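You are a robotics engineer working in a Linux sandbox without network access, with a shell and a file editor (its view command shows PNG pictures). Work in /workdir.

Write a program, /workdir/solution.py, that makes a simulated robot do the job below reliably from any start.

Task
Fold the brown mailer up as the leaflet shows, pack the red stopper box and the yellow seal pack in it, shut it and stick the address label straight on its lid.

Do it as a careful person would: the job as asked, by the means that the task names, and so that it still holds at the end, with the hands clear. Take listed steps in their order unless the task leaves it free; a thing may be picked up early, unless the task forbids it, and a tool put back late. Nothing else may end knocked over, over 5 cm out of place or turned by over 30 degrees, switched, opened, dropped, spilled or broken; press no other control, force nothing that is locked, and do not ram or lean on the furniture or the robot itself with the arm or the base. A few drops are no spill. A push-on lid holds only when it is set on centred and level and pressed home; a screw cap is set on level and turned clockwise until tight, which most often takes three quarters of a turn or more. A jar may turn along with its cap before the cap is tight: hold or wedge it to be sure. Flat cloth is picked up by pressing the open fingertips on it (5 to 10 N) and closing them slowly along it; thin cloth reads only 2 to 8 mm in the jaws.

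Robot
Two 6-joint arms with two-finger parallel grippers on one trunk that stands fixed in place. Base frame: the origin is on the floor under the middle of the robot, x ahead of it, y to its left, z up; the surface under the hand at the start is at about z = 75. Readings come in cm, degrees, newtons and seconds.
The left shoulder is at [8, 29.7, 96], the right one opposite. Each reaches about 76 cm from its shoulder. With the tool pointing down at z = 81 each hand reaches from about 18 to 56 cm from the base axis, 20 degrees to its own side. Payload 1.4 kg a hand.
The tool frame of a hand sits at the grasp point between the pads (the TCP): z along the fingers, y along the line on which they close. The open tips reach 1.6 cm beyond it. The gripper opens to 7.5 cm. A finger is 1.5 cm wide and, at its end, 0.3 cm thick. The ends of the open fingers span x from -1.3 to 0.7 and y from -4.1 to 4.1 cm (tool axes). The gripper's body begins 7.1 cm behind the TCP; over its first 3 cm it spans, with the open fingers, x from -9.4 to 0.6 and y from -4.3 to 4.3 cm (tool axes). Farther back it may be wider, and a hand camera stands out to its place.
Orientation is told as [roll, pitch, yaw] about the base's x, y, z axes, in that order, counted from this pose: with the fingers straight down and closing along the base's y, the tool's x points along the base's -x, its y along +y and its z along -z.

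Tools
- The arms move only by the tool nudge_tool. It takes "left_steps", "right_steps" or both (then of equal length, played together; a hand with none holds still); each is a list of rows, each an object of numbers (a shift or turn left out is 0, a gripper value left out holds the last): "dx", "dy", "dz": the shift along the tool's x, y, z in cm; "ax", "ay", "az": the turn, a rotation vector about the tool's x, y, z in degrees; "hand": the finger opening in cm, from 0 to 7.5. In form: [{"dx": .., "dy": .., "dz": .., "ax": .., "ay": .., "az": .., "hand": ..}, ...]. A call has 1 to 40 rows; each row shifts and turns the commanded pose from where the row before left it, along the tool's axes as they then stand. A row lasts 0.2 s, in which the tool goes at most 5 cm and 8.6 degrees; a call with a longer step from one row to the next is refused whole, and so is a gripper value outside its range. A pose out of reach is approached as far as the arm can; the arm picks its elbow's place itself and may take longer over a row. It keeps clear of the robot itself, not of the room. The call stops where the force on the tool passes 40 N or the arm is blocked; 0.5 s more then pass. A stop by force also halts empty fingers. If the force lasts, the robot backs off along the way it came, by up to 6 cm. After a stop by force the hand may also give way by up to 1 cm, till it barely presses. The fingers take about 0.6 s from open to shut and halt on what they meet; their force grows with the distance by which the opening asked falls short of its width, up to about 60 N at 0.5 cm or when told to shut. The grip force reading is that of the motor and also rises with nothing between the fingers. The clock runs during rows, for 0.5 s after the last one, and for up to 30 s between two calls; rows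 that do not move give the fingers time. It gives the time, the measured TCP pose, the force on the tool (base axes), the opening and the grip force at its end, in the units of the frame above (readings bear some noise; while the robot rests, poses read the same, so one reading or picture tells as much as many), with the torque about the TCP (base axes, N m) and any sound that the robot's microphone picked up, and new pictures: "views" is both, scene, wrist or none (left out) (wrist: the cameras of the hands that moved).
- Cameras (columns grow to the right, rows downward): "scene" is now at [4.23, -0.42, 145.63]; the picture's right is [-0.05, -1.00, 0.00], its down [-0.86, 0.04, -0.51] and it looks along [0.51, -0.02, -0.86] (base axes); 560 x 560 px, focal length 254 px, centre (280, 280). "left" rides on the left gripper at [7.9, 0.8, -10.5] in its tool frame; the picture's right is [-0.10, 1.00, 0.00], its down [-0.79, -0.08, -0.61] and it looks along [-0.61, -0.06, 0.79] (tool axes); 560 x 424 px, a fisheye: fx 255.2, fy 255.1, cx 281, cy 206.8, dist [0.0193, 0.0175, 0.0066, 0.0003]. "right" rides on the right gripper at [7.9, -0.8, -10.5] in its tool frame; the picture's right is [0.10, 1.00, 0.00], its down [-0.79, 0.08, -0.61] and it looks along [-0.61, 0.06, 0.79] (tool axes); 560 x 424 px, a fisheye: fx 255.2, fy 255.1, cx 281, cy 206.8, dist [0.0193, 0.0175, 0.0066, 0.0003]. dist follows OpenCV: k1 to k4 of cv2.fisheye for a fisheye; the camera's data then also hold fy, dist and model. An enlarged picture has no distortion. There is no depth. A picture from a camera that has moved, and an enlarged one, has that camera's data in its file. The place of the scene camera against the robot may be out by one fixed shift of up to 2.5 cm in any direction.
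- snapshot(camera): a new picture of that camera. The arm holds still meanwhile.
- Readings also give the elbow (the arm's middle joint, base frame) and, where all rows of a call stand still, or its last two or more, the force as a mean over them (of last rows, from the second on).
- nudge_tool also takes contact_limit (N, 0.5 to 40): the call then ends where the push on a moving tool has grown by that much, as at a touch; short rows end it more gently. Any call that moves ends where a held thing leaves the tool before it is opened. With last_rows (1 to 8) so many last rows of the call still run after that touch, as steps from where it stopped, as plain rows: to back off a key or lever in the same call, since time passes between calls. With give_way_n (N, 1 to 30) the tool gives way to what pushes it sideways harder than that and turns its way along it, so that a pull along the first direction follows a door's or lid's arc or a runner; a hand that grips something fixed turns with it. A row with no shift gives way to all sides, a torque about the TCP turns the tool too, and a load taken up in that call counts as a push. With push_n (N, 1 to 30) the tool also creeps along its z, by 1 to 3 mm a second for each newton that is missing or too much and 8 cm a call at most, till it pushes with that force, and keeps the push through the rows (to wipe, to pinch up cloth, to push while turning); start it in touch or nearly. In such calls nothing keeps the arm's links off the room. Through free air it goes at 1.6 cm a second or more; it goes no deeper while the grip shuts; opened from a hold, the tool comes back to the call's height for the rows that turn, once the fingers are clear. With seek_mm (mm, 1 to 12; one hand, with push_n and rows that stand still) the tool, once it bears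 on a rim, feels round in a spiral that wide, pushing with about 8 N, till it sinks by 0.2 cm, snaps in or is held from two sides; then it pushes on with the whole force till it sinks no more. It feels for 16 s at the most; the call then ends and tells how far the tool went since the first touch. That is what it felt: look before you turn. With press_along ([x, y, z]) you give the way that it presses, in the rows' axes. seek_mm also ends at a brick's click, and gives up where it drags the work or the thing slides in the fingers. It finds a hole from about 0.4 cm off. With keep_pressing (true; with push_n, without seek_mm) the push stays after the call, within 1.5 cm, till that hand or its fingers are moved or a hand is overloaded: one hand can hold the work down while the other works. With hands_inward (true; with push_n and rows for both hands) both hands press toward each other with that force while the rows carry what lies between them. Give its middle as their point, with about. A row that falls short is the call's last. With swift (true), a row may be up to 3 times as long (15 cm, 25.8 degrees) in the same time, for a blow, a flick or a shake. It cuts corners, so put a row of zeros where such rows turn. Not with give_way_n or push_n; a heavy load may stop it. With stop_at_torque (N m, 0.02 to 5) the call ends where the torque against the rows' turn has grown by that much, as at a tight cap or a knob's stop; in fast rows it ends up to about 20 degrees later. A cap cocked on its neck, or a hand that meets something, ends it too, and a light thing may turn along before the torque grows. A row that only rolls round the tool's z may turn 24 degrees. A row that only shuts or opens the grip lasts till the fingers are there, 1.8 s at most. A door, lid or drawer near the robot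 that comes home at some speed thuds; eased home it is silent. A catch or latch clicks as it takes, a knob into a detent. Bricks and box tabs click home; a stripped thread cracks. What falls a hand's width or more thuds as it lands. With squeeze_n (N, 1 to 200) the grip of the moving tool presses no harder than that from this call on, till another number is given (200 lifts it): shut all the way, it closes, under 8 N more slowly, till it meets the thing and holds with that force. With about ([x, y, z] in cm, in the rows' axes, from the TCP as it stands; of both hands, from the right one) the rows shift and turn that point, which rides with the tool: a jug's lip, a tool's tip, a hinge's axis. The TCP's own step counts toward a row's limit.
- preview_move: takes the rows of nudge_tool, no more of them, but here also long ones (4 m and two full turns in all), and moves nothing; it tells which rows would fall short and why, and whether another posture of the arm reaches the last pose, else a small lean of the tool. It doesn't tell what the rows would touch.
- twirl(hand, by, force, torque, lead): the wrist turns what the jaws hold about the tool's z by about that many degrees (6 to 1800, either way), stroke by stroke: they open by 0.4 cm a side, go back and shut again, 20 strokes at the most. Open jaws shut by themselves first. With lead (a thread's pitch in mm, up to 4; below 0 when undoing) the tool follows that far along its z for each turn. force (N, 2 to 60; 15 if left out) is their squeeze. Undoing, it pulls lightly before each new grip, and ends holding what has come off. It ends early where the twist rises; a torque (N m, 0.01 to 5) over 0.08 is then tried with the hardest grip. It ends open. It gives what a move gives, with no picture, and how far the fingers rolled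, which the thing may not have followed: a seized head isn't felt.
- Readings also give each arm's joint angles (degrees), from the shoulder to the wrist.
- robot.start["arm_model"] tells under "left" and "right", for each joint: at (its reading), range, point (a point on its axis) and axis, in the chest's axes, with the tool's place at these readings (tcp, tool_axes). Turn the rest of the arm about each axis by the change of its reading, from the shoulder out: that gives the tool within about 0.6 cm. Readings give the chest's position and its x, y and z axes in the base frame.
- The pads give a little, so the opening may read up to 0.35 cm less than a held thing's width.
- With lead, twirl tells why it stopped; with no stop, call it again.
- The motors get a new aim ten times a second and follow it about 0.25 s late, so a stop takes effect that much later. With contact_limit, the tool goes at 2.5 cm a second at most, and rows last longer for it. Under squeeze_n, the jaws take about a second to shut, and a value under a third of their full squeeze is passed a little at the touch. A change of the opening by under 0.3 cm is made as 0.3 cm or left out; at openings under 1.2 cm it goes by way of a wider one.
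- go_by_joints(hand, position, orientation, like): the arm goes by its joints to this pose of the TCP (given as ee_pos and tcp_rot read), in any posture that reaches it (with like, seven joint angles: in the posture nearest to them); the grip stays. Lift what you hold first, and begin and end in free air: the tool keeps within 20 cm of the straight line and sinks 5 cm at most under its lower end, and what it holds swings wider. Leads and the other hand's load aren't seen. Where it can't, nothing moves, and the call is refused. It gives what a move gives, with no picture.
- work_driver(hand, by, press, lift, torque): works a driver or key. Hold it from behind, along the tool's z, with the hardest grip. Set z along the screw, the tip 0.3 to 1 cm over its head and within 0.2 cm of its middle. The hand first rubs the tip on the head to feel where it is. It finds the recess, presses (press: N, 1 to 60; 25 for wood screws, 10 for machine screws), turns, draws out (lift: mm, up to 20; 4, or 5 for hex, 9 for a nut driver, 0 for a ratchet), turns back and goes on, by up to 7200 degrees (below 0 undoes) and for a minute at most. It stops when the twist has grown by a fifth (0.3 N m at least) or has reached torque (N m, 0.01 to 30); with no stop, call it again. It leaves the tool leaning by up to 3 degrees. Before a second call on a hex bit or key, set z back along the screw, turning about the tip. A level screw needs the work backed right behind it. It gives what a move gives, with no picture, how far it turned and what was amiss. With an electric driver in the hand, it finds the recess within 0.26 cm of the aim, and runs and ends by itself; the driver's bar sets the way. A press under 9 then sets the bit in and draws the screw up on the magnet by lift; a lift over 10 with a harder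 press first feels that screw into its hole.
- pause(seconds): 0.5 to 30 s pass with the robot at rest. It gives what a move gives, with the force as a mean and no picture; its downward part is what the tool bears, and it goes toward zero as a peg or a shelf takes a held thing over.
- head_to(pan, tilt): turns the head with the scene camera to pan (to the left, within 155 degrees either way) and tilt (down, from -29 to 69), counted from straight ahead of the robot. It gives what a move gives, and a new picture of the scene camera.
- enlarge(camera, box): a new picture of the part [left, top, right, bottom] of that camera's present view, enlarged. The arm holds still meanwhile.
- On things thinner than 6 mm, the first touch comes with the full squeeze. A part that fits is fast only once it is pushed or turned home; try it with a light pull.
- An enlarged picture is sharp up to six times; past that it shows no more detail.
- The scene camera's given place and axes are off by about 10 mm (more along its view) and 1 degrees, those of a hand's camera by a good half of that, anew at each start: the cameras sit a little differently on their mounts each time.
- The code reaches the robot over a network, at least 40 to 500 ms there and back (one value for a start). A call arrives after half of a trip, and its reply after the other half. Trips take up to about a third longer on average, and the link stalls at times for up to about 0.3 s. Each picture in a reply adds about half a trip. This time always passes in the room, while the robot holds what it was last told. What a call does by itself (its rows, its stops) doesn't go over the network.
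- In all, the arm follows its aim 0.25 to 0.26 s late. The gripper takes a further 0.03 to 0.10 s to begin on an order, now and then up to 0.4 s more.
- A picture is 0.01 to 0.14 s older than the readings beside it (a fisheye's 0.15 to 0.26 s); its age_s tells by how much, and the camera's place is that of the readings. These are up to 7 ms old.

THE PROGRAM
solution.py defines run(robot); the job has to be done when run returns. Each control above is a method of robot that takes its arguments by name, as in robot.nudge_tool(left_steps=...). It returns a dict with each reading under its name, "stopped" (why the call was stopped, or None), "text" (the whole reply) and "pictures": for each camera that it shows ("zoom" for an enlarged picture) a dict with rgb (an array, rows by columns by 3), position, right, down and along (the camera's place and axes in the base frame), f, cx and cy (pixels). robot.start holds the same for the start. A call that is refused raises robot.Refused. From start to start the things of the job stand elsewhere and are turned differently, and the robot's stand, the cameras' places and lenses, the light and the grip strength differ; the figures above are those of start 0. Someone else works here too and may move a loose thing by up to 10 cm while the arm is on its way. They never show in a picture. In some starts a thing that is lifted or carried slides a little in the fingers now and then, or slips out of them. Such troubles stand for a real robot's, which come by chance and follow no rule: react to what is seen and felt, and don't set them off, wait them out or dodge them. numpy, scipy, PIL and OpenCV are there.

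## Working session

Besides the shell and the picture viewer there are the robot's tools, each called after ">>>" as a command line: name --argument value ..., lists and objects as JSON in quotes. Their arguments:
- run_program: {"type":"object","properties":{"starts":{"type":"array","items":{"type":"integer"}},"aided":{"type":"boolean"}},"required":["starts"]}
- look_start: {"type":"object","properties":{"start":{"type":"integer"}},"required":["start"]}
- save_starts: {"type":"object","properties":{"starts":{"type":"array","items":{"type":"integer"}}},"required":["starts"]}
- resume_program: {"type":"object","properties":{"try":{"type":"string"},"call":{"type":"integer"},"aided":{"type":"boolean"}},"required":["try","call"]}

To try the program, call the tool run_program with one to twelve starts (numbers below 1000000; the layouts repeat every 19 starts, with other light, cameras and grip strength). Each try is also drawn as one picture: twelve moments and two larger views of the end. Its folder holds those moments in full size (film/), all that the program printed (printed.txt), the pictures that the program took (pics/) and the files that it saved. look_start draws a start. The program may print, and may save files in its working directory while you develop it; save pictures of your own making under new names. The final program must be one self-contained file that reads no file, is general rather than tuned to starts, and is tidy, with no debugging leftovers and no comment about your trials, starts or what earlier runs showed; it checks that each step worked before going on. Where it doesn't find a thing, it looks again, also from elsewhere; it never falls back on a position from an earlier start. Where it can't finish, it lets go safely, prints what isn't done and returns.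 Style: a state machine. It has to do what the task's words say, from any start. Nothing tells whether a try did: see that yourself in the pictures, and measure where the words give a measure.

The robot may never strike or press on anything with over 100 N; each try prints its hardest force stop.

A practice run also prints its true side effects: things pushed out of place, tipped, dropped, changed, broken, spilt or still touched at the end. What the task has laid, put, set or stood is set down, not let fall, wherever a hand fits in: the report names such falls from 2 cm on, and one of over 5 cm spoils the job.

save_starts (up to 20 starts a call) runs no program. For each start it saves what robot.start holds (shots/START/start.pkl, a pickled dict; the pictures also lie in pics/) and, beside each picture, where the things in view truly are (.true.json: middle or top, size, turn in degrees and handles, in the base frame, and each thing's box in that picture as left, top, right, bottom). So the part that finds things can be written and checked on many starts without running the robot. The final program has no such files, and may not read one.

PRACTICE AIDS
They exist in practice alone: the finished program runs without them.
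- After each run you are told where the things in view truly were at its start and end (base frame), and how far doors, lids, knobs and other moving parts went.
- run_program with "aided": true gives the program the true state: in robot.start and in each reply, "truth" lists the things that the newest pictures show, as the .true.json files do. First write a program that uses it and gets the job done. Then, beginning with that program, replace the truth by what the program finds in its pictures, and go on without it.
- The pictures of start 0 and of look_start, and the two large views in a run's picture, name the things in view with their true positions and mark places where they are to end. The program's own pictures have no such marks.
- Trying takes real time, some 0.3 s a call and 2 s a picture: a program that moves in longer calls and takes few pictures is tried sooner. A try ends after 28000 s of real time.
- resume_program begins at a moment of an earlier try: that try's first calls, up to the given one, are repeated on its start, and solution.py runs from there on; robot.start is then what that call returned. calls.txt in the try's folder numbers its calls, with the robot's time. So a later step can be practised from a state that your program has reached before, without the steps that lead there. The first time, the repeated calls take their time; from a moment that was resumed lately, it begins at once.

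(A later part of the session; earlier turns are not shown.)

```bash
cd /workdir/dev; cat exp0.py
```

```text
import pickle,time
class Rig:
    def __init__(s,robot):
        s.skip=0;s.angles={};s.fixed=[];s.robot=robot;s.now=robot.start;s.log=[]
        s.cmd={h:s.pose(h) for h in SIDE}
    def pose(s,h): return np.array(s.now[h+'_ee_pos']),from_rpy(s.now[h+'_tcp_rot'])
    def call(s,name,**k):
        t=time.time()
        r=getattr(s.robot,name)(**k);s.now={**{a:b for a,b in s.now.items() if a.startswith(('left_','right_'))},**r}
        s.log.append((name,k,s.now,dict(s.cmd)))
        for a,b in r.items():
            if any(w in (a+str(b)[:80]).lower() for w in ('click','sound','heard','thud')) and a not in ('text','truth','pictures'): s.note('   !!',len(s.log)+s.skip,a,b);s.heard=b
        return s.now
    def note(s,*a): print(*a,file=open('log.txt','a'))
    def save(s): pickle.dump(s.log,open('log.pkl','wb'))
    def move(s,goals,speed=3.0,spin=7.0,**opt):
        # goals: hand -> list of (p,R,opening)
        m=max(len(g) for g in goals.values());rows={h:[] for h in goals};idx=[]
        for k in range(m):
            n=1
            for h,g in goals.items():
                if k<len(g):
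                    p,R=s.cmd[h];n=max(n,np.linalg.norm(g[k][0]-p)/speed,np.linalg.norm(rotvec(R.T@g[k][1]))/spin)
            n=int(np.ceil(n));idx+=[k]*n
            for h,g in goals.items():
                p,R=s.cmd[h];p1,R1,o=g[k] if k<len(g) else (p,R,None)
                rv=rotvec(R.T@R1)/n
                for i in range(n):
                    d=R.T@(p1-p)/n
                    row=dict(zip(('dx','dy','dz','ax','ay','az'),map(float,np.r_[d,rv])))
                    if o is not None: row['hand']=float(o)
                    rows[h].append(row);R=R@from_rotvec(rv)
                s.cmd[h]=(np.array(p1,float),R1)
        N=len(next(iter(rows.values())))
        for i in range(0,N,40):
            r=s.call('nudge_tool',**{h+'_steps':v[i:i+40] for h,v in rows.items()},**opt)
            short=[v for k,v in r.items() if 'out of reach' in k]
            if r['stopped'] or short:
                s.note('   !! STOPPED',len(s.log)+s.skip,str(r['stopped'])[:70],str(short)[:200])
                for h in goals: s.cmd[h]=s.pose(h)
                if 'left the tool' in str(r['stopped']):
                    k=idx[i+int(r['stopped'].split()[3].strip(':'))-1];return s.move({h:g[k:] or g[-1:] for h,g in goals.items()},speed,spin,**opt)
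                s.stops=getattr(s,'stops',0)+1
                if s.stops>3: raise SystemExit
                break
        for h in goals:
            p,R=s.pose(h)
            s.note(len(s.log)+s.skip,h,'t',r['time'],'at',np.round(p,2),'err',np.round(p-s.cmd[h][0],2),np.round(rotvec(R@s.cmd[h][1].T),1),'F',r[h+'_ft_force'],'o',r[h+'_opening'],'room',round(joints_for(h,p,R)[1]))
        return r
    def zoom(s,p,size,cam='scene'):
        c=s.scene;d=np.array(p)-c['position']
        u=c['cx']+c['f']*(d@c['right'])/(d@c['along']);v=c['cy']+c['f']*(d@c['down'])/(d@c['along'])
        k=size/2*c['f']/(d@c['along'])
        return s.call('enlarge',camera='scene',box=[int(u-k),int(v-k),int(u-k)+int(2*k),int(v-k)+int(2*k)])
    def head(s,pan,tilt): s.scene=s.call('head_to',pan=pan,tilt=tilt)['pictures']['scene']
    def jpath(s,h,p,R,o=None,start=None):
        p0,R0=start or s.cmd[h]
        q0,_=joints_for(h,p0,R0);q1,room=joints_for(h,p,R)
        if room<1: s.note('NOT REACHABLE',h,p,np.round(q1))
        k=OTHER[h];P=placements(*s.box,s.angles);pts=[FILLED[n]@R_.T+t for n,(R_,t) in P.items()]+s.fixed
        O=Obstacles(h,np.vstack(pts),arm_balls(k,joints_for(k,*s.pose(k))[0],s.now[k+'_opening']))
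        t=time.time();route,bad=O.route(q0,q1,s.now[h+'_opening'] if o is None else o);W=[]
        if bad>0 or len(route)>2: s.note('   route',len(route),round(bad,1),round(time.time()-t,1))
        for q0,q1 in zip(route,route[1:]):
            n=max(1,int(np.abs(q1-q0).max()/5))
            while True:
                out=[chain(h,q0+(q1-q0)*k/n)[2:] for k in range(n+1)]
                if all(np.linalg.norm(a[0]-b[0])<2.9 and np.linalg.norm(rotvec(a[1].T@b[1]))<6.9 for a,b in zip(out,out[1:])): break
                n+=1
            W+=[(a,b,o) for a,b in out[1:]]
        return W[:-1]+[(np.array(p,float),R,o)]
    def truth(s):
        out=[]
        for t in s.now.get('truth',[]):
            n=t['name'].replace('brown mailer','').strip()
            if n=='address label' and not s.fixed: s.fixed=[block_points(vec(*t['centre'])+turn(EZ,t['yaw']+90)@EX*4.2,t['yaw'],(12,12,7.5))]
            if 'now' in t:
                s.angles[n]=t['now']
                if abs(t['now'])>0.5: out.append('%s %.0f'%(n,t['now']))
            elif n=='': out.append('M %s %s %s'%(t['centre'],t['yaw'],t['tilt']))
        s.note('   T',len(s.log)+s.skip,'; '.join(out))
TIP=vec(0,0,1.6)
def at(tip,R,o=None,off=TIP): return (np.array(tip,float)-R@off,R,o)
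def push(h,tip,R,F,o=None,off=TIP):
    p,R=pushing(h,np.array(tip,float)-R@off,R,np.array(F,float),np.array(tip,float));return p,R,o
def frame(g):
    th={t['name'].replace('brown mailer','').strip():t for t in g.now['truth']}
    m=th[''];a=m['yaw']+90
    return vec(*m['centre'][:2],75.0),turn(EZ,a)
def best(h,p,Rs): return max(Rs,key=lambda R:joints_for(h,p-R@TIP,R)[1])
```

```bash
cd /workdir/dev; cat f2.py
```

```text
class Frame:
    """The mailer's frame as one hand sees it: u toward the lid, w toward that hand's side, z up."""
    def __init__(s,h,o,M): s.h,s.o,s.M,s.s=h,o,M,SIDE[h]
    def d(s,u,w,z): return s.M@vec(u,s.s*w,z)
    def p(s,u,w,z): return s.o+s.d(u,w,z)
    def R(s,yaw=0,out=0,back=0,swing=0):
        return s.M@turn(EX,-s.s*out)@turn(EY,-back)@turn(EX,-s.s*swing)@turn(EZ,-s.s*yaw)@DOWN
    def way(s,tip,R,o=0,finger=0,F=None):
        # finger: -1 the inner one (at yaw 0; the near one at yaw 90), +1 the outer one
        off=TIP+vec(0,s.s*finger*o/2,0);t=s.p(*tip);R=s.R(*R)
        return at(t,R,o,off) if F is None else push(s.h,t,R,s.d(*F),o,off)
def fr(g,h): return Frame(h,*g.box)
def see(g,size=50,**expect):
    g.angles.update({n.replace('_',' '):a for n,a in expect.items()});g.zoom(g.box[0]+EZ*4,size);g.truth();g.box=frame(g)
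def angle(g,n): return g.angles.get(n,90)
def go(g,h,ways,**k): return g.move({h:ways},**k)
def rise(g,h,dz=14,o=None):
    p,R=g.pose(h);go(g,h,[(p,R,None),(p+EZ*dz,R,o)],speed=2)
def away(g,h,o=0): go(g,h,g.jpath(h,vec(30,SIDE[h]*27,93),DOWN,o))
def press(g,h,u,w,R,F=15,o=0,high=12):
    f=fr(g,h)
    go(g,h,g.jpath(h,*f.way((u,w,high),R,o))+[f.way((u,w,1.5),R,o)])
    go(g,h,[f.way((u,w,.25),R,o),f.way((u,w,.25),R,o,F=(0,0,-F))],speed=.6)
def arc(r,a,n=0):
    a=np.radians(a);return r*np.cos(a)+n*np.sin(a),r*np.sin(a)-n*np.cos(a)
def back_ear(g,h):
    f=fr(g,h);k=OTHER[h];U=8.5;b=P_['earback']
    press(g,k,U,5.5,(0,15,b))
    go(g,h,g.jpath(h,*f.way((U,16.4,9),(0,7,b),7.5,1))+[f.way((U,16.4,1.3),(0,7,b),7.5,1)])
    go(g,h,[f.way((U,16.4,0),(0,7,b),7.5,1,(0,0,-3)),f.way((U,15.1,0),(0,7,b),7.5,1,(0,-5,-3))],speed=.5)
    W=[]
    for a in (7,14,21,28,35,42):
        w,z=arc(5.6,a);fw,fz=arc(-5,a,-1)
        W.append(f.way((U,9.48+w,z+.3),(0,7-.6*a,b),7.5,1,(0,fw,fz)))
    go(g,h,W,speed=.6)
    go(g,h,[f.way((U,15.2,5),(0,-15,b),7.5,1),f.way((U,17,6),(0,7,b),7.5,1),f.way((U,17.3,4),(0,35,b),0),f.way((U,16.6,1.2),(0,35,b),0)])
    see(g)
    W=[f.way((U,16,.3),(0,35,b)),f.way((U,13.7,.4),(0,35,b))]
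    for a in range(20,171,15):
        w,z=arc(4.2,a,.3);fw,fz=arc(0,a,-1.5)
        W.append(f.way((U,9.48+w,z+.12),(0,35-max(0,a-110)*.5,b),F=(0,fw,fz)))
    W.append(f.way((U,5.5,.8),(0,5,b),F=(0,0,-3)))
    go(g,h,W,speed=1);see(g)
    go(g,h,[f.way((U,6,3),(0,5,b)),f.way((U,9,5),(0,10,b)),f.way((U,11,9),(0,10,b))],speed=1.5)
    rise(g,k,10);see(g)
def unpinch(g,h,o=5,dz=7):
    p,R=g.pose(h);go(g,h,[(p,R,None),(p,R,o),(p+EZ*dz,R,o)],speed=2)
def carry(g,h,c,yaw=0,speed=1.5):
    o,M=g.box;T=turn(EZ,yaw)@M.T;p,R=g.cmd[h];o1=vec(*c,75)
    go(g,h,[(o1+T@(p-o),T@R,None)],speed=speed);g.box=(o1,turn(EZ,yaw))
def haul(g,h,c,yaw=0):
    grip_ear(g,h,0,25);see(g);carry(g,h,c,yaw);see(g)
def grip_ear(g,h,a,b):
    f=fr(g,h);u,z=arc(4.2,a,-4.0);R=f.R(0,0,b);p=f.p(6.15+u,9.48,z+.12)
    go(g,h,g.jpath(h,p+EZ*6,R,4)+[(p,R,4)]);go(g,h,[(p,R,0)],squeeze_n=200)
    return g.pose(h)+(a,)
def tip_up(g,k,a):
    f=fr(g,k);T=turn(f.d(1,0,0),-a*f.s);c=f.p(0,9.8,0);p,R=g.cmd[k]
    return (c+T@(p-c),T@R,None)

MY=1.6
def about(pose,c,T): return (c+T@(pose[0]-c),T@pose[1])+tuple(pose[2:])
def servo(g,h,p,n=3,tol=.25,most=3):
    for i in range(n):
        e=p-g.pose(h)[0]
        if np.linalg.norm(e)<tol: break
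        e*=min(1,most/np.linalg.norm(e));go(g,h,[(g.cmd[h][0]+e*.9,g.cmd[h][1],None)],speed=.6)
def front_wall(g,h):
    k=OTHER[h];V=2;t=P_['out'];L=45;f=fr(g,h);keep=g.cmd[k]+(None,);o=7.5;R=(90,0,L,t)
    go(g,h,g.jpath(h,*f.way((-15,V,7),R,o,-1)))
    go(g,k,[about(keep,f.p(13,0,0),turn(g.box[1]@EY,12))],speed=.6,spin=3);see(g);f=fr(g,h)
    go(g,h,[f.way((-14.5,V,1.1),R,o,-1),f.way((-12,V,1.1),R,o,-1),f.way((-10.3,V,1.6),R,o,-1)],speed=1)
    go(g,k,[keep],speed=.6,spin=3);unpinch(g,k,3,8);see(g)
    press(g,k,2.5,2.5,(25,20,8),F=20);see(g);f=fr(g,h)
    W=[];r=5.5;F=MY*19/r
    for a in range(30,136,15):
        u,z=arc(r,a,.3+1.2*max(0,1-a/75));fu,fz=arc(0,a,-F)
        W.append(f.way((-6.15-u,V,z+.12),R,o,-1,F=(-fu,0,fz)))
    go(g,h,W,speed=1);see(g)
    for N in P_['NN']:
        u,z=arc(6,160,.3);fu,fz=arc(0,160,-N);go(g,h,[f.way((-6.15-u,V,z+.12),R,o,-1,F=(-fu,0,fz))],speed=.6);see(g)
    if P_['hold']: g.call('pause',seconds=P_['hold']);see(g)
    go(g,h,[f.way((u,V,z),R,o,-1) for u,z in ((-1.5,3),(-5,5.5),(-8,8))]+[f.way((-8,V+8,13),(90,t,10),o,-1)],speed=1.5)
    see(g)
def ear_pose(f,e,o,r=3.7,z=3.8,du=0):
    P=f.way((-6.15+du,9.48+r,z),(-90,0,0),o);return about(P,f.p(-6.15,9.48,0),turn(EZ,-f.s*e))
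def front_ear(g,h):
    f=fr(g,h);E=P_['E'][h=='right']
    go(g,h,g.jpath(h,*ear_pose(f,10,7.5,2.7,10,-1.8))+[ear_pose(f,10,7.5,2.7,3.8,-1.8)])
    go(g,h,[ear_pose(f,10,o,r,3.8,du) for o,r,du in ((6,2.8,-1.4),(4.5,3,-1),(3,3.3,-.5),(1.5,3.6,0),(0,3.7,0),(0,3.7,0))],speed=1,squeeze_n=200);see(g)
    go(g,h,[ear_pose(f,e,0) for e in np.linspace(10,E,11)],speed=1);see(g)
    if P_['ehold']: g.call('pause',seconds=P_['ehold']);see(g)
    go(g,h,[ear_pose(f,e,0) for e in np.linspace(E,90,5)]+[ear_pose(f,90,3),ear_pose(f,90,3,z=9)],speed=1.5);see(g)
def turn_ear(g,h,grip,angles,F=6,slide=0,drag=0):
    f=fr(g,h);p,R,a0=grip;c=f.p(6.15,9.48,.12);W=[]
    for a,s in zip(angles,np.broadcast_to(slide,len(angles))):
        T=turn(g.box[1]@-EY,a-a0);M=MY*19*min(1,a/14);d=f.d(s,0,0)
        W.append(pushing(h,c+d+T@(p-c),T@R,-F*EZ+f.d(drag,0,0),c+d+f.d(-M/F,0,0))+(None,))
    go(g,h,W,speed=.8,spin=4)
def back_wall(g,h):
    k=OTHER[h];b=P_['b0']
    away(g,h);G=g.pose(k)+(0,);turn_ear(g,k,G,[0,15,38]);see(g)
    G=grip_ear(g,h,angle(g,'back wall'),b);turn_ear(g,h,G,[G[2]]);unpinch(g,k,3,0)
    f=fr(g,k);p,R=g.cmd[k];go(g,k,[(p-R[:,2]*7,R,3),(p-R[:,2]*7+f.d(-3,10,3),f.R(0,10,20),3)]);see(g)
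    aim=P_['aim'];S=P_['sx']-g.box[0][0];turn_ear(g,h,G,np.linspace(G[2],aim,5),slide=np.linspace(0,S,5),F=P_['bF'],drag=P_['drag']);box=g.box;see(g)
    for i in range(3):
        a=angle(g,'back wall')
        if abs(a-P_['aim'])<1.5: break
        aim+=P_['aim']-a;now=g.box;g.box=box;turn_ear(g,h,G,[aim],slide=S);see(g)
def side(g,h):
    f=fr(g,h);k=OTHER[h];U=P_['U'];b=P_['sb'];keep=g.cmd[k]+(None,)
    go(g,h,g.jpath(h,*f.way((U,27,8),(0,40,15),0)))
    go(g,k,[tip_up(g,k,12)],speed=.5,spin=3)
    go(g,h,[f.way((U,26,2.5),(0,40,15),0),f.way((U,22.4,3),(0,40,15),0)],speed=1.5)
    go(g,k,[keep],speed=.5,spin=3);see(g,60);f=fr(g,h)
    W=[f.way((U,w,z),(0,t,b),o,-1,(0,-fw,fz)) for w,z,t,o,fw,fz in ((19.7,7.4,42,2,.7,.7),(15.8,10.5,45,5,1.3,0),(12,11.3,45,6.7,1.5,-.5),(8.7,11,45,6.7,1.7,-1))]
    W+=[f.way((U,10,z),(0,t,b),o,1,(0,-P_['N'],-2)) for z,t,o in ((5.2,45,6.7),(5,27,6.1),(4.4,8,5.4))]
    go(g,h,W,speed=1,squeeze_n=200);see(g,40)
def palm(g,h,o,F,U=2,b=40,z=.9):
    f=fr(g,h);p,R,_=f.way((U,9.5,z),(0,0,b),0);return pushing(h,p,R,-F*EZ,p+R@vec(.6,0,-7.1))+(o,)
def clinch(g,h):
    f=fr(g,h);U=P_['U'];b=P_['sb'];Z=P_['Z'];B=P_['cb'];U2=P_['cu']
    go(g,h,[f.way((u,10,z),(0,0,l),o,1,(0,-2,-3)) for u,z,l,o in ((U,3,b,4.8),(U2,Z,B,4.6))],speed=.8,spin=3)
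    go(g,h,[f.way((U2,10,Z+.2),(0,0,B),o,1,(0,0,0)) for o in (3.5,2.5,1.5)]+[f.way((U2,9.5,Z+.2),(0,0,B),0)],speed=.5);see(g,30)
    for i in range(3):
        g.heard=None;f=fr(g,h);go(g,h,[g.cmd[h]+(0,)],squeeze_n=P_['sq']);see(g,30)
        go(g,h,[palm(g,h,0,F,U2,B,P_['pz']) for F in (4,P_['pF'])],speed=.4);see(g,30)
        if g.heard: break
        P=g.cmd[h]+(0,);go(g,h,[about(P,f.p(0,9.5,7.5),turn(f.M@EX,a)) for a in (4,-4,0)],speed=.5,spin=2);see(g,30)
        if g.heard: break
        go(g,h,[g.pose(h)+(0,)],squeeze_n=200);see(g,30)
    go(g,h,[g.cmd[h]+(2.2,)],squeeze_n=200);see(g,30)
    go(g,h,[palm(g,h,2.2,0,U2,B,2.5),fr(g,h).way((0,9.5,3),(0,0,32),2.2)],speed=1);see(g,30)
    if abs(angle(g,h+' wall top')-90)>12: raise SystemExit
def wing_pose(f,th,ph,o,F=0,tool=None):
    P=f.way((6.25,12.7,15),(90,P_["wo"],0),o)
    if tool is not None: P=about(P,f.p(6.25,11.7,0),turn(EZ,f.s*(tool-th)))
    p,R,o=about(about(P,f.p(6.25,8.7,0),turn(EZ,f.s*th)),f.p(6.25,0,7.2),turn(f.M@EY,-ph))
    return (p,R,o) if not F else pushing(f.h,p,R,-F*EZ,f.p(6.25-min(1,ph/14)*MY*8.7/F,8.7,7.2))+(o,)
def lid_frame(g,h):
    f=fr(g,h);b=angle(g,'back wall');return shifted(f,f.d(7.1*np.cos(np.radians(b)),0,0)),b-90+angle(g,'lid')
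def shifted(f,d,a=0): return Frame(f.h,f.o+d,turn(EZ,a)@f.M)
def wings(g):
    F={h:lid_frame(g,h)[0] for h in SIDE};PH=P_['ph'];TH=P_['th'];A=P_['th0']
    for h,f in F.items():
        p,R,o=wing_pose(f,0,0,7,tool=A);go(g,h,g.jpath(h,p-R[:,2]*6,R,7)+[(p,R,7)])
    g.move({h:[wing_pose(f,A*k,0,o,tool=A) for k,o in ((0,5),(.3,3),(.6,1.5),(1,0),(1,0))] for h,f in F.items()},squeeze_n=200);see(g)
    g.move({h:[wing_pose(f,th,0,0,1.5) for th in np.linspace(A,TH,7)] for h,f in F.items()},speed=1.5,spin=5);see(g)
    g.move({h:[wing_pose(f,TH,PH*k,0,P_['wF']) for k in np.linspace(0,1,6)] for h,f in F.items()},speed=1.5,spin=4);see(g,lid=47,tuck_flap=-8)
    g.lid=F['left'],PH-2;go(g,'right',[wing_pose(F['right'],TH,PH,0,P_['wF2'])]);leave_wing(g,'left')
def leave_wing(g,h):
    p,R=g.pose(h);go(g,h,[(p,R,None),(p,R,1.5)]);go(g,h,[(p-R[:,2]*5.5,R,1.5)],speed=1)
    go(g,h,[(p-R[:,2]*5.5+fr(g,h).d(3,5,3),R,1.5)]);see(g)
def e2(a): return vec(-np.sin(np.radians(a)),np.cos(np.radians(a)))
def blade(f,h,ph,t,lean,d,gap=0,F=None):
    E=vec(6.25,7.2)+12*e2(ph)+6.56*e2(ph+t)+gap*e2(45+lean);R=f.R(0,P_['tout'],lean);P=f.p(E[0],P_['tv'],E[1]);p=P-R@vec(-.6-d,0,1.6-d)
    return (p,R,0) if F is None else pushing(h,p,R,f.d(F[0],0,F[1]),P)+(0,)
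def edge_force(ph,t,ML,x):
    N=26*x/6.56;C=np.clip((N*(6.56+12*np.cos(np.radians(t)))-ML)/(12*np.sin(np.radians(max(t,1)))),0,P_['Cmax'])
    return N*e2(ph+t+90)-C*e2(ph+t)
def on_lid(f,a,r,F=(0,0),gap=0,v=2,R=None):
    L=vec(6.25,7.2)+r*e2(a)+(.15+gap)*e2(a-90);R=f.R(*(R or (P_['ly'],P_['lo'],0)));P=f.p(L[0],v,L[1]);p=P-R@vec(.4,0,1.6)
    return pushing(f.h,p,R,f.d(F[0],0,F[1]),P)+(0,)
def lid_felt(g,f):
    p,R=g.pose(f.h);u,_,z=f.M.T@(p+R@vec(.4,0,1.6)-f.o);return np.degrees(np.arctan2(6.25-u,z-7.2))+1
def lid_force(a,N): return N*e2(a+90)-.35*N*e2(a)*min(1,(90-a)/30)
def lower_lid(g,k):
    f,ph=g.lid;r=8.5;R=(0,40,0)
    go(g,k,g.jpath(k,*on_lid(f,ph,r,gap=4,R=R))+[on_lid(f,ph,r,gap=1,R=R)])
    go(g,k,[on_lid(f,ph,r,lid_force(ph,2.5),R=R)],speed=.6);leave_wing(g,OTHER[k]);f,ph=lid_frame(g,k);A=P_['LA'];N=4
    for j in range(2):
        go(g,k,[on_lid(f,a,r,lid_force(a,n),R=R) for a,n in zip(np.linspace(ph,A,4),np.linspace(2.5,N,4))],speed=.8)
        for i in range(3):
            e=A-lid_felt(g,f)
            if e<2.5 or e>30: break
            N+=e*.0175*r/.45;go(g,k,[on_lid(f,A,r,lid_force(A,N),R=R)],speed=.5)
        g.note('   T felt %.0f N %.1f'%(lid_felt(g,f),N));see(g)
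        go(g,k,[on_lid(f,A,r,R=R),on_lid(f,42,r,gap=2,R=R)],speed=1);see(g,lid=46,tuck_flap=0);f,ph=lid_frame(g,k)
        if ph>42: break
        A+=47-ph
def bracing(g,H=0,gap=(0,0)):
    f,_=g.hold;R=f.R(P_['by'],P_['bo'],P_['bl']);C=f.p(6.4+gap[0],P_['bv'],7.3+gap[1]);p=C-R@vec(.6,-.7*f.s,-1.4)
    return (p,R,0) if H is None else pushing(f.h,p,R,f.d(-P_['bH']-H,0,-P_['bV']),C)+(0,)
def brace(g,k):
    g.hold=lid_frame(g,k)
    go(g,k,[bracing(g,None,(1,5)),bracing(g,None,(1.5,.5))],speed=1.5);go(g,k,[bracing(g,None),bracing(g)],speed=.6);see(g)
def hold_lid(g,k):
    f,ph=lid_frame(g,k);r=P_['r2']
    go(g,k,[bracing(g,None,(.7,0)),bracing(g,None,(1,5)),on_lid(f,ph,r,gap=1.5)],speed=1.5);see(g);f,ph=lid_frame(g,k)
    servo(g,k,on_lid(f,ph,r,gap=1.5)[0],1);f.o=f.o+g.cmd[k][0]-on_lid(f,ph,r,gap=1.5)[0];g.hold=f,ph
    go(g,k,[on_lid(f,ph,r),holding(g,0)],speed=.5);see(g)
def holding(g,H,V=0,a=None):
    f,ph=g.hold;return on_lid(f,a or ph,P_['r2'],(-2-H,-P_['V4']-V))
def pinch_tuck(f,ph,t,o,back=0,F=(0,0)):
    K=vec(6.25,7.2)+12*e2(ph);d=e2(ph+t);P=K+5.2*d;sg=np.radians(P_['sg'])
    D=f.d(d[0],0,d[1]);W=f.d(0,1,0);R=axes(-np.cos(sg)*W-np.sin(sg)*D,W*np.sin(sg)-D*np.cos(sg));p=f.p(P[0],P_['pv'],P[1])-R[:,2]*back
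    return pushing(f.h,p,R,f.d(F[0],0,F[1]),p)+(o,)
def crease_tuck(g,h):
    f,ph=lid_frame(g,h);t0=angle(g,'tuck flap');A=P_['pa'];T=P_['al']-A
    go(g,h,g.jpath(h,*pinch_tuck(f,ph,t0,4,6))+[pinch_tuck(f,ph,t0,4)]);go(g,h,[pinch_tuck(f,ph,t0,0)],squeeze_n=200);see(g)
    go(g,h,[pinch_tuck(f,ph+(A-ph)*x,t0+(T-t0)*x,0,F=-1.5*min(1,2*x)*e2(A+90)) for x in np.linspace(0,1,5)],speed=.8,spin=4);see(g)
    go(g,h,[pinch_tuck(f,A,T/2,0),pinch_tuck(f,A,T/2,2),pinch_tuck(f,A,T/2,2,6)],speed=1.5);see(g,lid=A,tuck_flap=12)
def tuck(g,h):
    f,ph=lid_frame(g,h);t0=angle(g,'tuck flap');d=P_['ed'];k=OTHER[h]
    go(g,h,g.jpath(h,*blade(f,h,ph,t0,0,d,3))+[blade(f,h,ph,t0,0,d,.5)])
    for W in P_['TT']:
        g.move({h:[blade(f,h,a,t,max(0,a+t-118),d,F=edge_force(a,t,ML,x)) for a,t,ML,x in W],k:[bracing(g,1.5*x) for a,t,ML,x in W]},speed=.6);see(g)
    g.move({h:[blade(f,h,45,t,max(0,45+t-118),d) for t in (80,60,45)]+[blade(f,h,45,45,0,d,2)],k:[bracing(g)]},speed=1.5);see(g,lid=45,tuck_flap=48)
def shut(g,h):
    k=OTHER[h];f,ph=lid_frame(g,h);t0=angle(g,'tuck flap');d=P_['d'];T=P_['T'];L0=P_['L0'];N=P_['MT']/d;A=np.clip(ph,40,48);O=P_['o0'];L1=P_['L1']
    def near(ph,t,gap=0): return vec(6.25,7.2)+12*e2(ph)+d*e2(ph+t)-(.15+gap)*e2(ph+t+90)
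    def way(L,lean,o,F=(0,0),finger=-1): return f.way((L[0],P_['sv'],L[1]),(90,0,lean,P_['OUT']),o,finger,(F[0],0,F[1]))
    def off(L):
        p,R=g.pose(h);return L-(f.M.T@(p+R@vec(0,-f.s*g.now[h+'_opening']/2,1.6)-f.o))[[0,2]]
    go(g,h,g.jpath(h,*way(near(ph,t0,4),L1,O))+[way(near(ph,t0,1),L1,O)]);X=np.linspace(0,1,6)
    g.move({h:[way(near(ph+(A-ph)*x,t0+(T-t0)*x),L1+(L0-L1)*x,O,N*x*e2(A+t0+(T-t0)*x+90)-P_['C2']*np.sin(3.14*x)**.5*e2(A+t0+(T-t0)*x)) for x in X],k:[bracing(g,1.5*x) for x in X]},speed=.8,spin=4);see(g)
    f=lid_frame(g,h)[0];o=d*np.sin(np.radians(T))/np.sin(np.radians(90-A+L0))+P_['loose'];F=N*e2(A+T+90);B=np.zeros(2)
    def correct(L):
        e=off(L);g.note('   T off',np.round(e,1),np.round(F+B,1));return np.clip(e,-1.5,1.5)*vec(1/.75,1/.3)*.8*(np.abs(e)>.25)
    n=e2(A+T+90)
    for i in range(3):
        ph,t=lid_frame(g,h)[1],angle(g,'tuck flap');m=e2(ph+t+90);slip=-.7*(off(near(ph,t))@m)*m;f.o=f.o+f.d(slip[0],0,slip[1])
        B+=correct(near(A,T))
        if t>110 or ph>56: break
        go(g,h,[way(near(A,T),L0,O,F+B)],speed=.5);see(g);f=lid_frame(g,h)[0]
    go(g,h,[way(near(A,T),L0,x,F+B) for x in (5.2,o+.4,o)],speed=.5);see(g)
    B+=correct(near(A,T));a=A
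    for i in range(8):
        a=min(a+7,P_['low']);F=N*e2(a+T+90)+P_['TN']*e2(a+90)*min(1,(i+1)/2)
        go(g,h,[way(near(a,T),L0+(a-A)*P_['follow'],o,F+B)],speed=.6,spin=3)
        if P_['dbg']: see(g)
        e=off(near(a,T));B+=correct(near(a,T))
        if a>=P_['low'] and e[1]>-.5: break
    def far(a,r,lean,o,N,gap=0): return way(vec(6.25,7.2)+r*e2(a)+(.15+gap)*e2(a-90),lean,o,N*e2(a+90),1)
    g.move({h:[far(a+1,8,30,5,6),far(a+2,8,18,6,6),far(a+4,8.3,10,7.5,6)],k:[bracing(g)]},speed=.6,spin=4);see(g,lid=70)
    go(g,h,[far(80,8.6,8,7.5,7),far(90,9,5,7.5,8),far(90,9,5,7.5,15)],speed=.6);see(g)
    go(g,k,[bracing(g,None,(1,0)),bracing(g,None,(2,8))],speed=1.5);rise(g,h,8);g.call('pause',seconds=P_['wait']);see(g,26)
def thing(g,n):
    g.zoom(g.items[n],26);t=[t for t in g.now['truth'] if t['name']==n][0];g.items[n]=vec(*t['centre']);g.note('   item',t['centre'],t['yaw'],t['tilt']);return t
def pick(g,h,n,leans,backs=(0,)):
    t=thing(g,n);c=vec(*t['centre'][:2],75.8);best=None
    for lean in leans:
        for back in backs:
            for k in (0,180):
                M=turn(EZ,t['yaw']+k);R=M@turn(EY,-lean)@DOWN;p=c-M[:,0]*back-R@TIP
                if best is None and min(joints_for(h,p+EZ*z,R)[1] for z in (0,5))>6: best=(p,R,lean,back)
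    if best is None: return
    p,R,lean,back=best;go(g,h,g.jpath(h,p+EZ*5,R,7.5));servo(g,h,p+EZ*5);d=g.cmd[h][0]-p-EZ*5
    go(g,h,[(p+d,R,7.5)],speed=1);servo(g,h,p,1);go(g,h,[g.cmd[h]+(0,)],squeeze_n=25);thing(g,n)
    go(g,h,[(p+EZ*5,R,0)],speed=1);thing(g,n);return lean,back,t['size'][1]
def pack(g,h,n,v):
    away(g,h,7.5);g.zoom(g.items[n],26);G=pick(g,h,n,(30,35,25,40))
    if not G:
        lean,back,w=pick(g,h,n,(50,60,70,75),(1,2,3));R=turn(EY,-lean)@DOWN;p=vec(57-back,32,75.8)-R@TIP
        go(g,h,[(p+EZ*4,R,0)],speed=1.5);go(g,h,[(p+EZ*.5,R,0)],speed=.6);servo(g,h,p,2);go(g,h,[g.cmd[h]+(7.5,),(p+EZ*6,R,7.5)],speed=1.5)
        g.items[n]=vec(57,32,76);away(g,h,7.5);G=pick(g,h,n,(30,35,25,40))
    lean,back,w=G;see(g);f=fr(g,h);R=(0,0,lean);u=.4-back
    go(g,h,[(g.cmd[h][0]+EZ*5,g.cmd[h][1],0),f.way((u-1,27,11.5),R),f.way((u-3,22,11.5),R),f.way((u-3,v,11.5),R),f.way((u,v,10),R)],speed=2);servo(g,h,f.way((u,v,10),R)[0])
    go(g,h,[(g.cmd[h][0]-EZ*8,g.cmd[h][1],0)],speed=1);servo(g,h,f.way((u,v,1.15),R)[0],2);g.items[n]=f.p(u,v,1);thing(g,n)
    go(g,h,[g.cmd[h]+(w+.7,)]);go(g,h,[(g.cmd[h][0]+f.d(-1,-np.sign(v)*.4,10),g.cmd[h][1],None)],speed=1);go(g,h,[f.way((-4,16,13),R,w+.7)]);thing(g,n);see(g)
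def label(g,az,p):
    h='right';go(g,h,g.jpath(h,vec(20,-50,97),DOWN,4.5));g.head(-35,55);g.items['address label']=vec(41,-40,82.5);t=thing(g,'address label');L=vec(*t['centre']);d=turn(EZ,t['yaw']+90)@EX
    def look(at,size=22):
        g.zoom(at,size);g.note('   label',[(x['centre'],x['yaw'],x['tilt']) for x in g.now['truth'] if 'label' in x['name']])
    z=turn(EZ,az)@d;lat=np.cross(EZ,z);R=turn(lat,p)@axes(z,lat);off=1.2*az/30;tip=L-d*2.95-np.cross(EZ,d)*off
    go(g,h,g.jpath(h,*at(tip-z*3+EZ*7,R,4.5))+[at(tip-z*3,R,4.5)]);go(g,h,[at(tip,R,4.5)],speed=1,views='wrist');look(L)
    go(g,h,[at(tip,R,0)],squeeze_n=15,views='wrist');look(L)
    go(g,h,[at(tip+EZ*2-d,R,0)],speed=.5);go(g,h,[at(tip+EZ*8-d*2,R,0)],speed=1,views='wrist');look(L+EZ*5)
    inhand=R.T@turn(lat,p)@np.c_[d,np.cross(EZ,d),EZ];g.head(0,62);see(g);o,M=g.box;o=o+EZ*7.25
    def way(q,far,lift,op=0):
        B=M@turn(EY,q);return at(o+M@vec(4.25-far,-1.75-off,.25+lift),B@inhand.T,op)
    go(g,h,g.jpath(h,*way(35,5.9,12))+[way(35,5.9,6)],views='wrist');look(o+EZ*4,26)
    go(g,h,[way(35,5.9,4.1)],speed=.5);look(o,26);go(g,h,[way(35,6.7,2.5),way(35,7.1,1)],speed=.5,views='wrist');look(o,26)
    k='left';f=shifted(fr(g,k),EZ*7.25);R=(70,35,5);go(g,k,g.jpath(k,*f.way((2,-.5,6),R))+[f.way((2,-.5,1.5),R)]);go(g,k,[f.way((2,-.5,.25),R,F=(0,0,-6))],speed=.6);look(o,26)
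    go(g,h,[way(35,7.1,1.3,1.3)]);go(g,h,[way(35,10,1.3,1.3)],speed=.5);go(g,h,[way(35,11,8,1.3)],views='wrist');look(o,26);see(g)
    rise(g,'left',8);away(g,h);away(g,'left');look(o,26);see(g,26)
P_=dict(MT=23,o0=5.6,L1=18,ly=40,sg=75,pv=3,pa=45,al=81,wo=27,E=(160,160),ehold=0,Z=1.7,cb=38,cu=1.5,sq=5,pz=1.2,pF=12,cx=43,earback=4,b0=-2,sb=32,U=-.5,N=4,aim=88,out=20,sx=40,bx=37,bF=4,drag=1.5,NN=(14,22),hold=0,eo=(2.3,2.3),ph=49,lo=40,lv=2,ll=-12,lr=8,Cmax=14,d2=4.4,L2=55,M3=55,A3=65,r2=4.3,V4=4.5,H4=2,C2=2,C3=1.5,V5=5.5,A2=46,M2=30,T2=119,dbg=1,ed2=1.2,th=95,wait=2,ed=2,LA=66,sv=-1.5,tout=20,tv=1,H=3,V=5,TT=(((47,22,12,.35),(48,32,15,.8),(49,42,15,1)),((48,55,12,1),(46,70,10,1)),((45,85,5,1),(44,100,5,1))),d=4.3,OUT=25,TN=3,V2=.5,V3=5,H3=-1.5,tight=.6,follow=.5,L0=32,loose=.2,low=67,by=30,bo=45,bl=3,bv=2,bH=2.5,bV=5,th0=20,wF=2.5,wF2=5,T=118)
def stage(g,n):
    if n==0: away(g,'left');back_ear(g,'left');back_ear(g,'right');see(g)
    if n==1: away(g,'right');haul(g,'left',(P_['cx'],1))
    if n==2: front_wall(g,'right');rise(g,'left',12);away(g,'left');see(g)
    if n==3:
        haul(g,'right',(P_['bx'],0));front_ear(g,'left');g.G=grip_ear(g,'left',0,P_['b0']);unpinch(g,'right',3,9);see(g);front_ear(g,'right')
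    if n==4: back_wall(g,'right')
    if n==5: side(g,'left');clinch(g,'left')
    if n==6:
        go(g,'left',[g.cmd['left']+(0,)],squeeze_n=25);unpinch(g,'right',3,8);p,R=g.cmd['left'];go(g,'left',[(p+vec(44,7,75)-g.box[0]*vec(1,1,0)-EZ*75,R,0)],speed=1);see(g);carry(g,'left',(43.5,7),2);see(g)
        go(g,'right',[fr(g,'right').way((-2,16,11),(0,10,30),0)]);side(g,'right');clinch(g,'right')
        for h in SIDE: unpinch(g,h,3,7);p,R=g.cmd[h];go(g,h,[(p+fr(g,h).d(-3,10,3),R,3)])
        see(g)
    if n==6.5: away(g,'right');pack(g,'left','yellow seal pack',-3.1);pack(g,'left','red stopper box',3.2);away(g,'left')
    if n==7: wings(g);lower_lid(g,'left');brace(g,'left')
    if n==8: crease_tuck(g,'right')
    if n==8.5: tuck(g,'right')
    if n==9: shut(g,'right')
    if n==10: label(g,35,20)

def run(robot):
    V=FP[robot.start['pictures']['scene']['f']]
    g=Rig(robot);g.items={'red stopper box':vec(49.5,30.2,76),'yellow seal pack':vec(71,26,76)};g.truth();g.head(0,62);g.box=frame(g);g.truth()
    g.fixed=[block_points(vec(45.2,-39.5,0),0,(12,12,7.5))]
    try:
        P_.update(NN=(20,))
        if V==1: P_.update(sq=8,pF=16)
        if V==2: P_.update(sv=-1,sq=3)
        if V==3: P_.update(Z=2.3,sq=12,pF=20)
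        for n in (0,1,2,3,4,5,6,6.5,7,8,8.5,9,10):
            if n==6.5 and V>=2: continue
            g.note('== stage',n);stage(g,n);g.save()
    finally: g.save()
```

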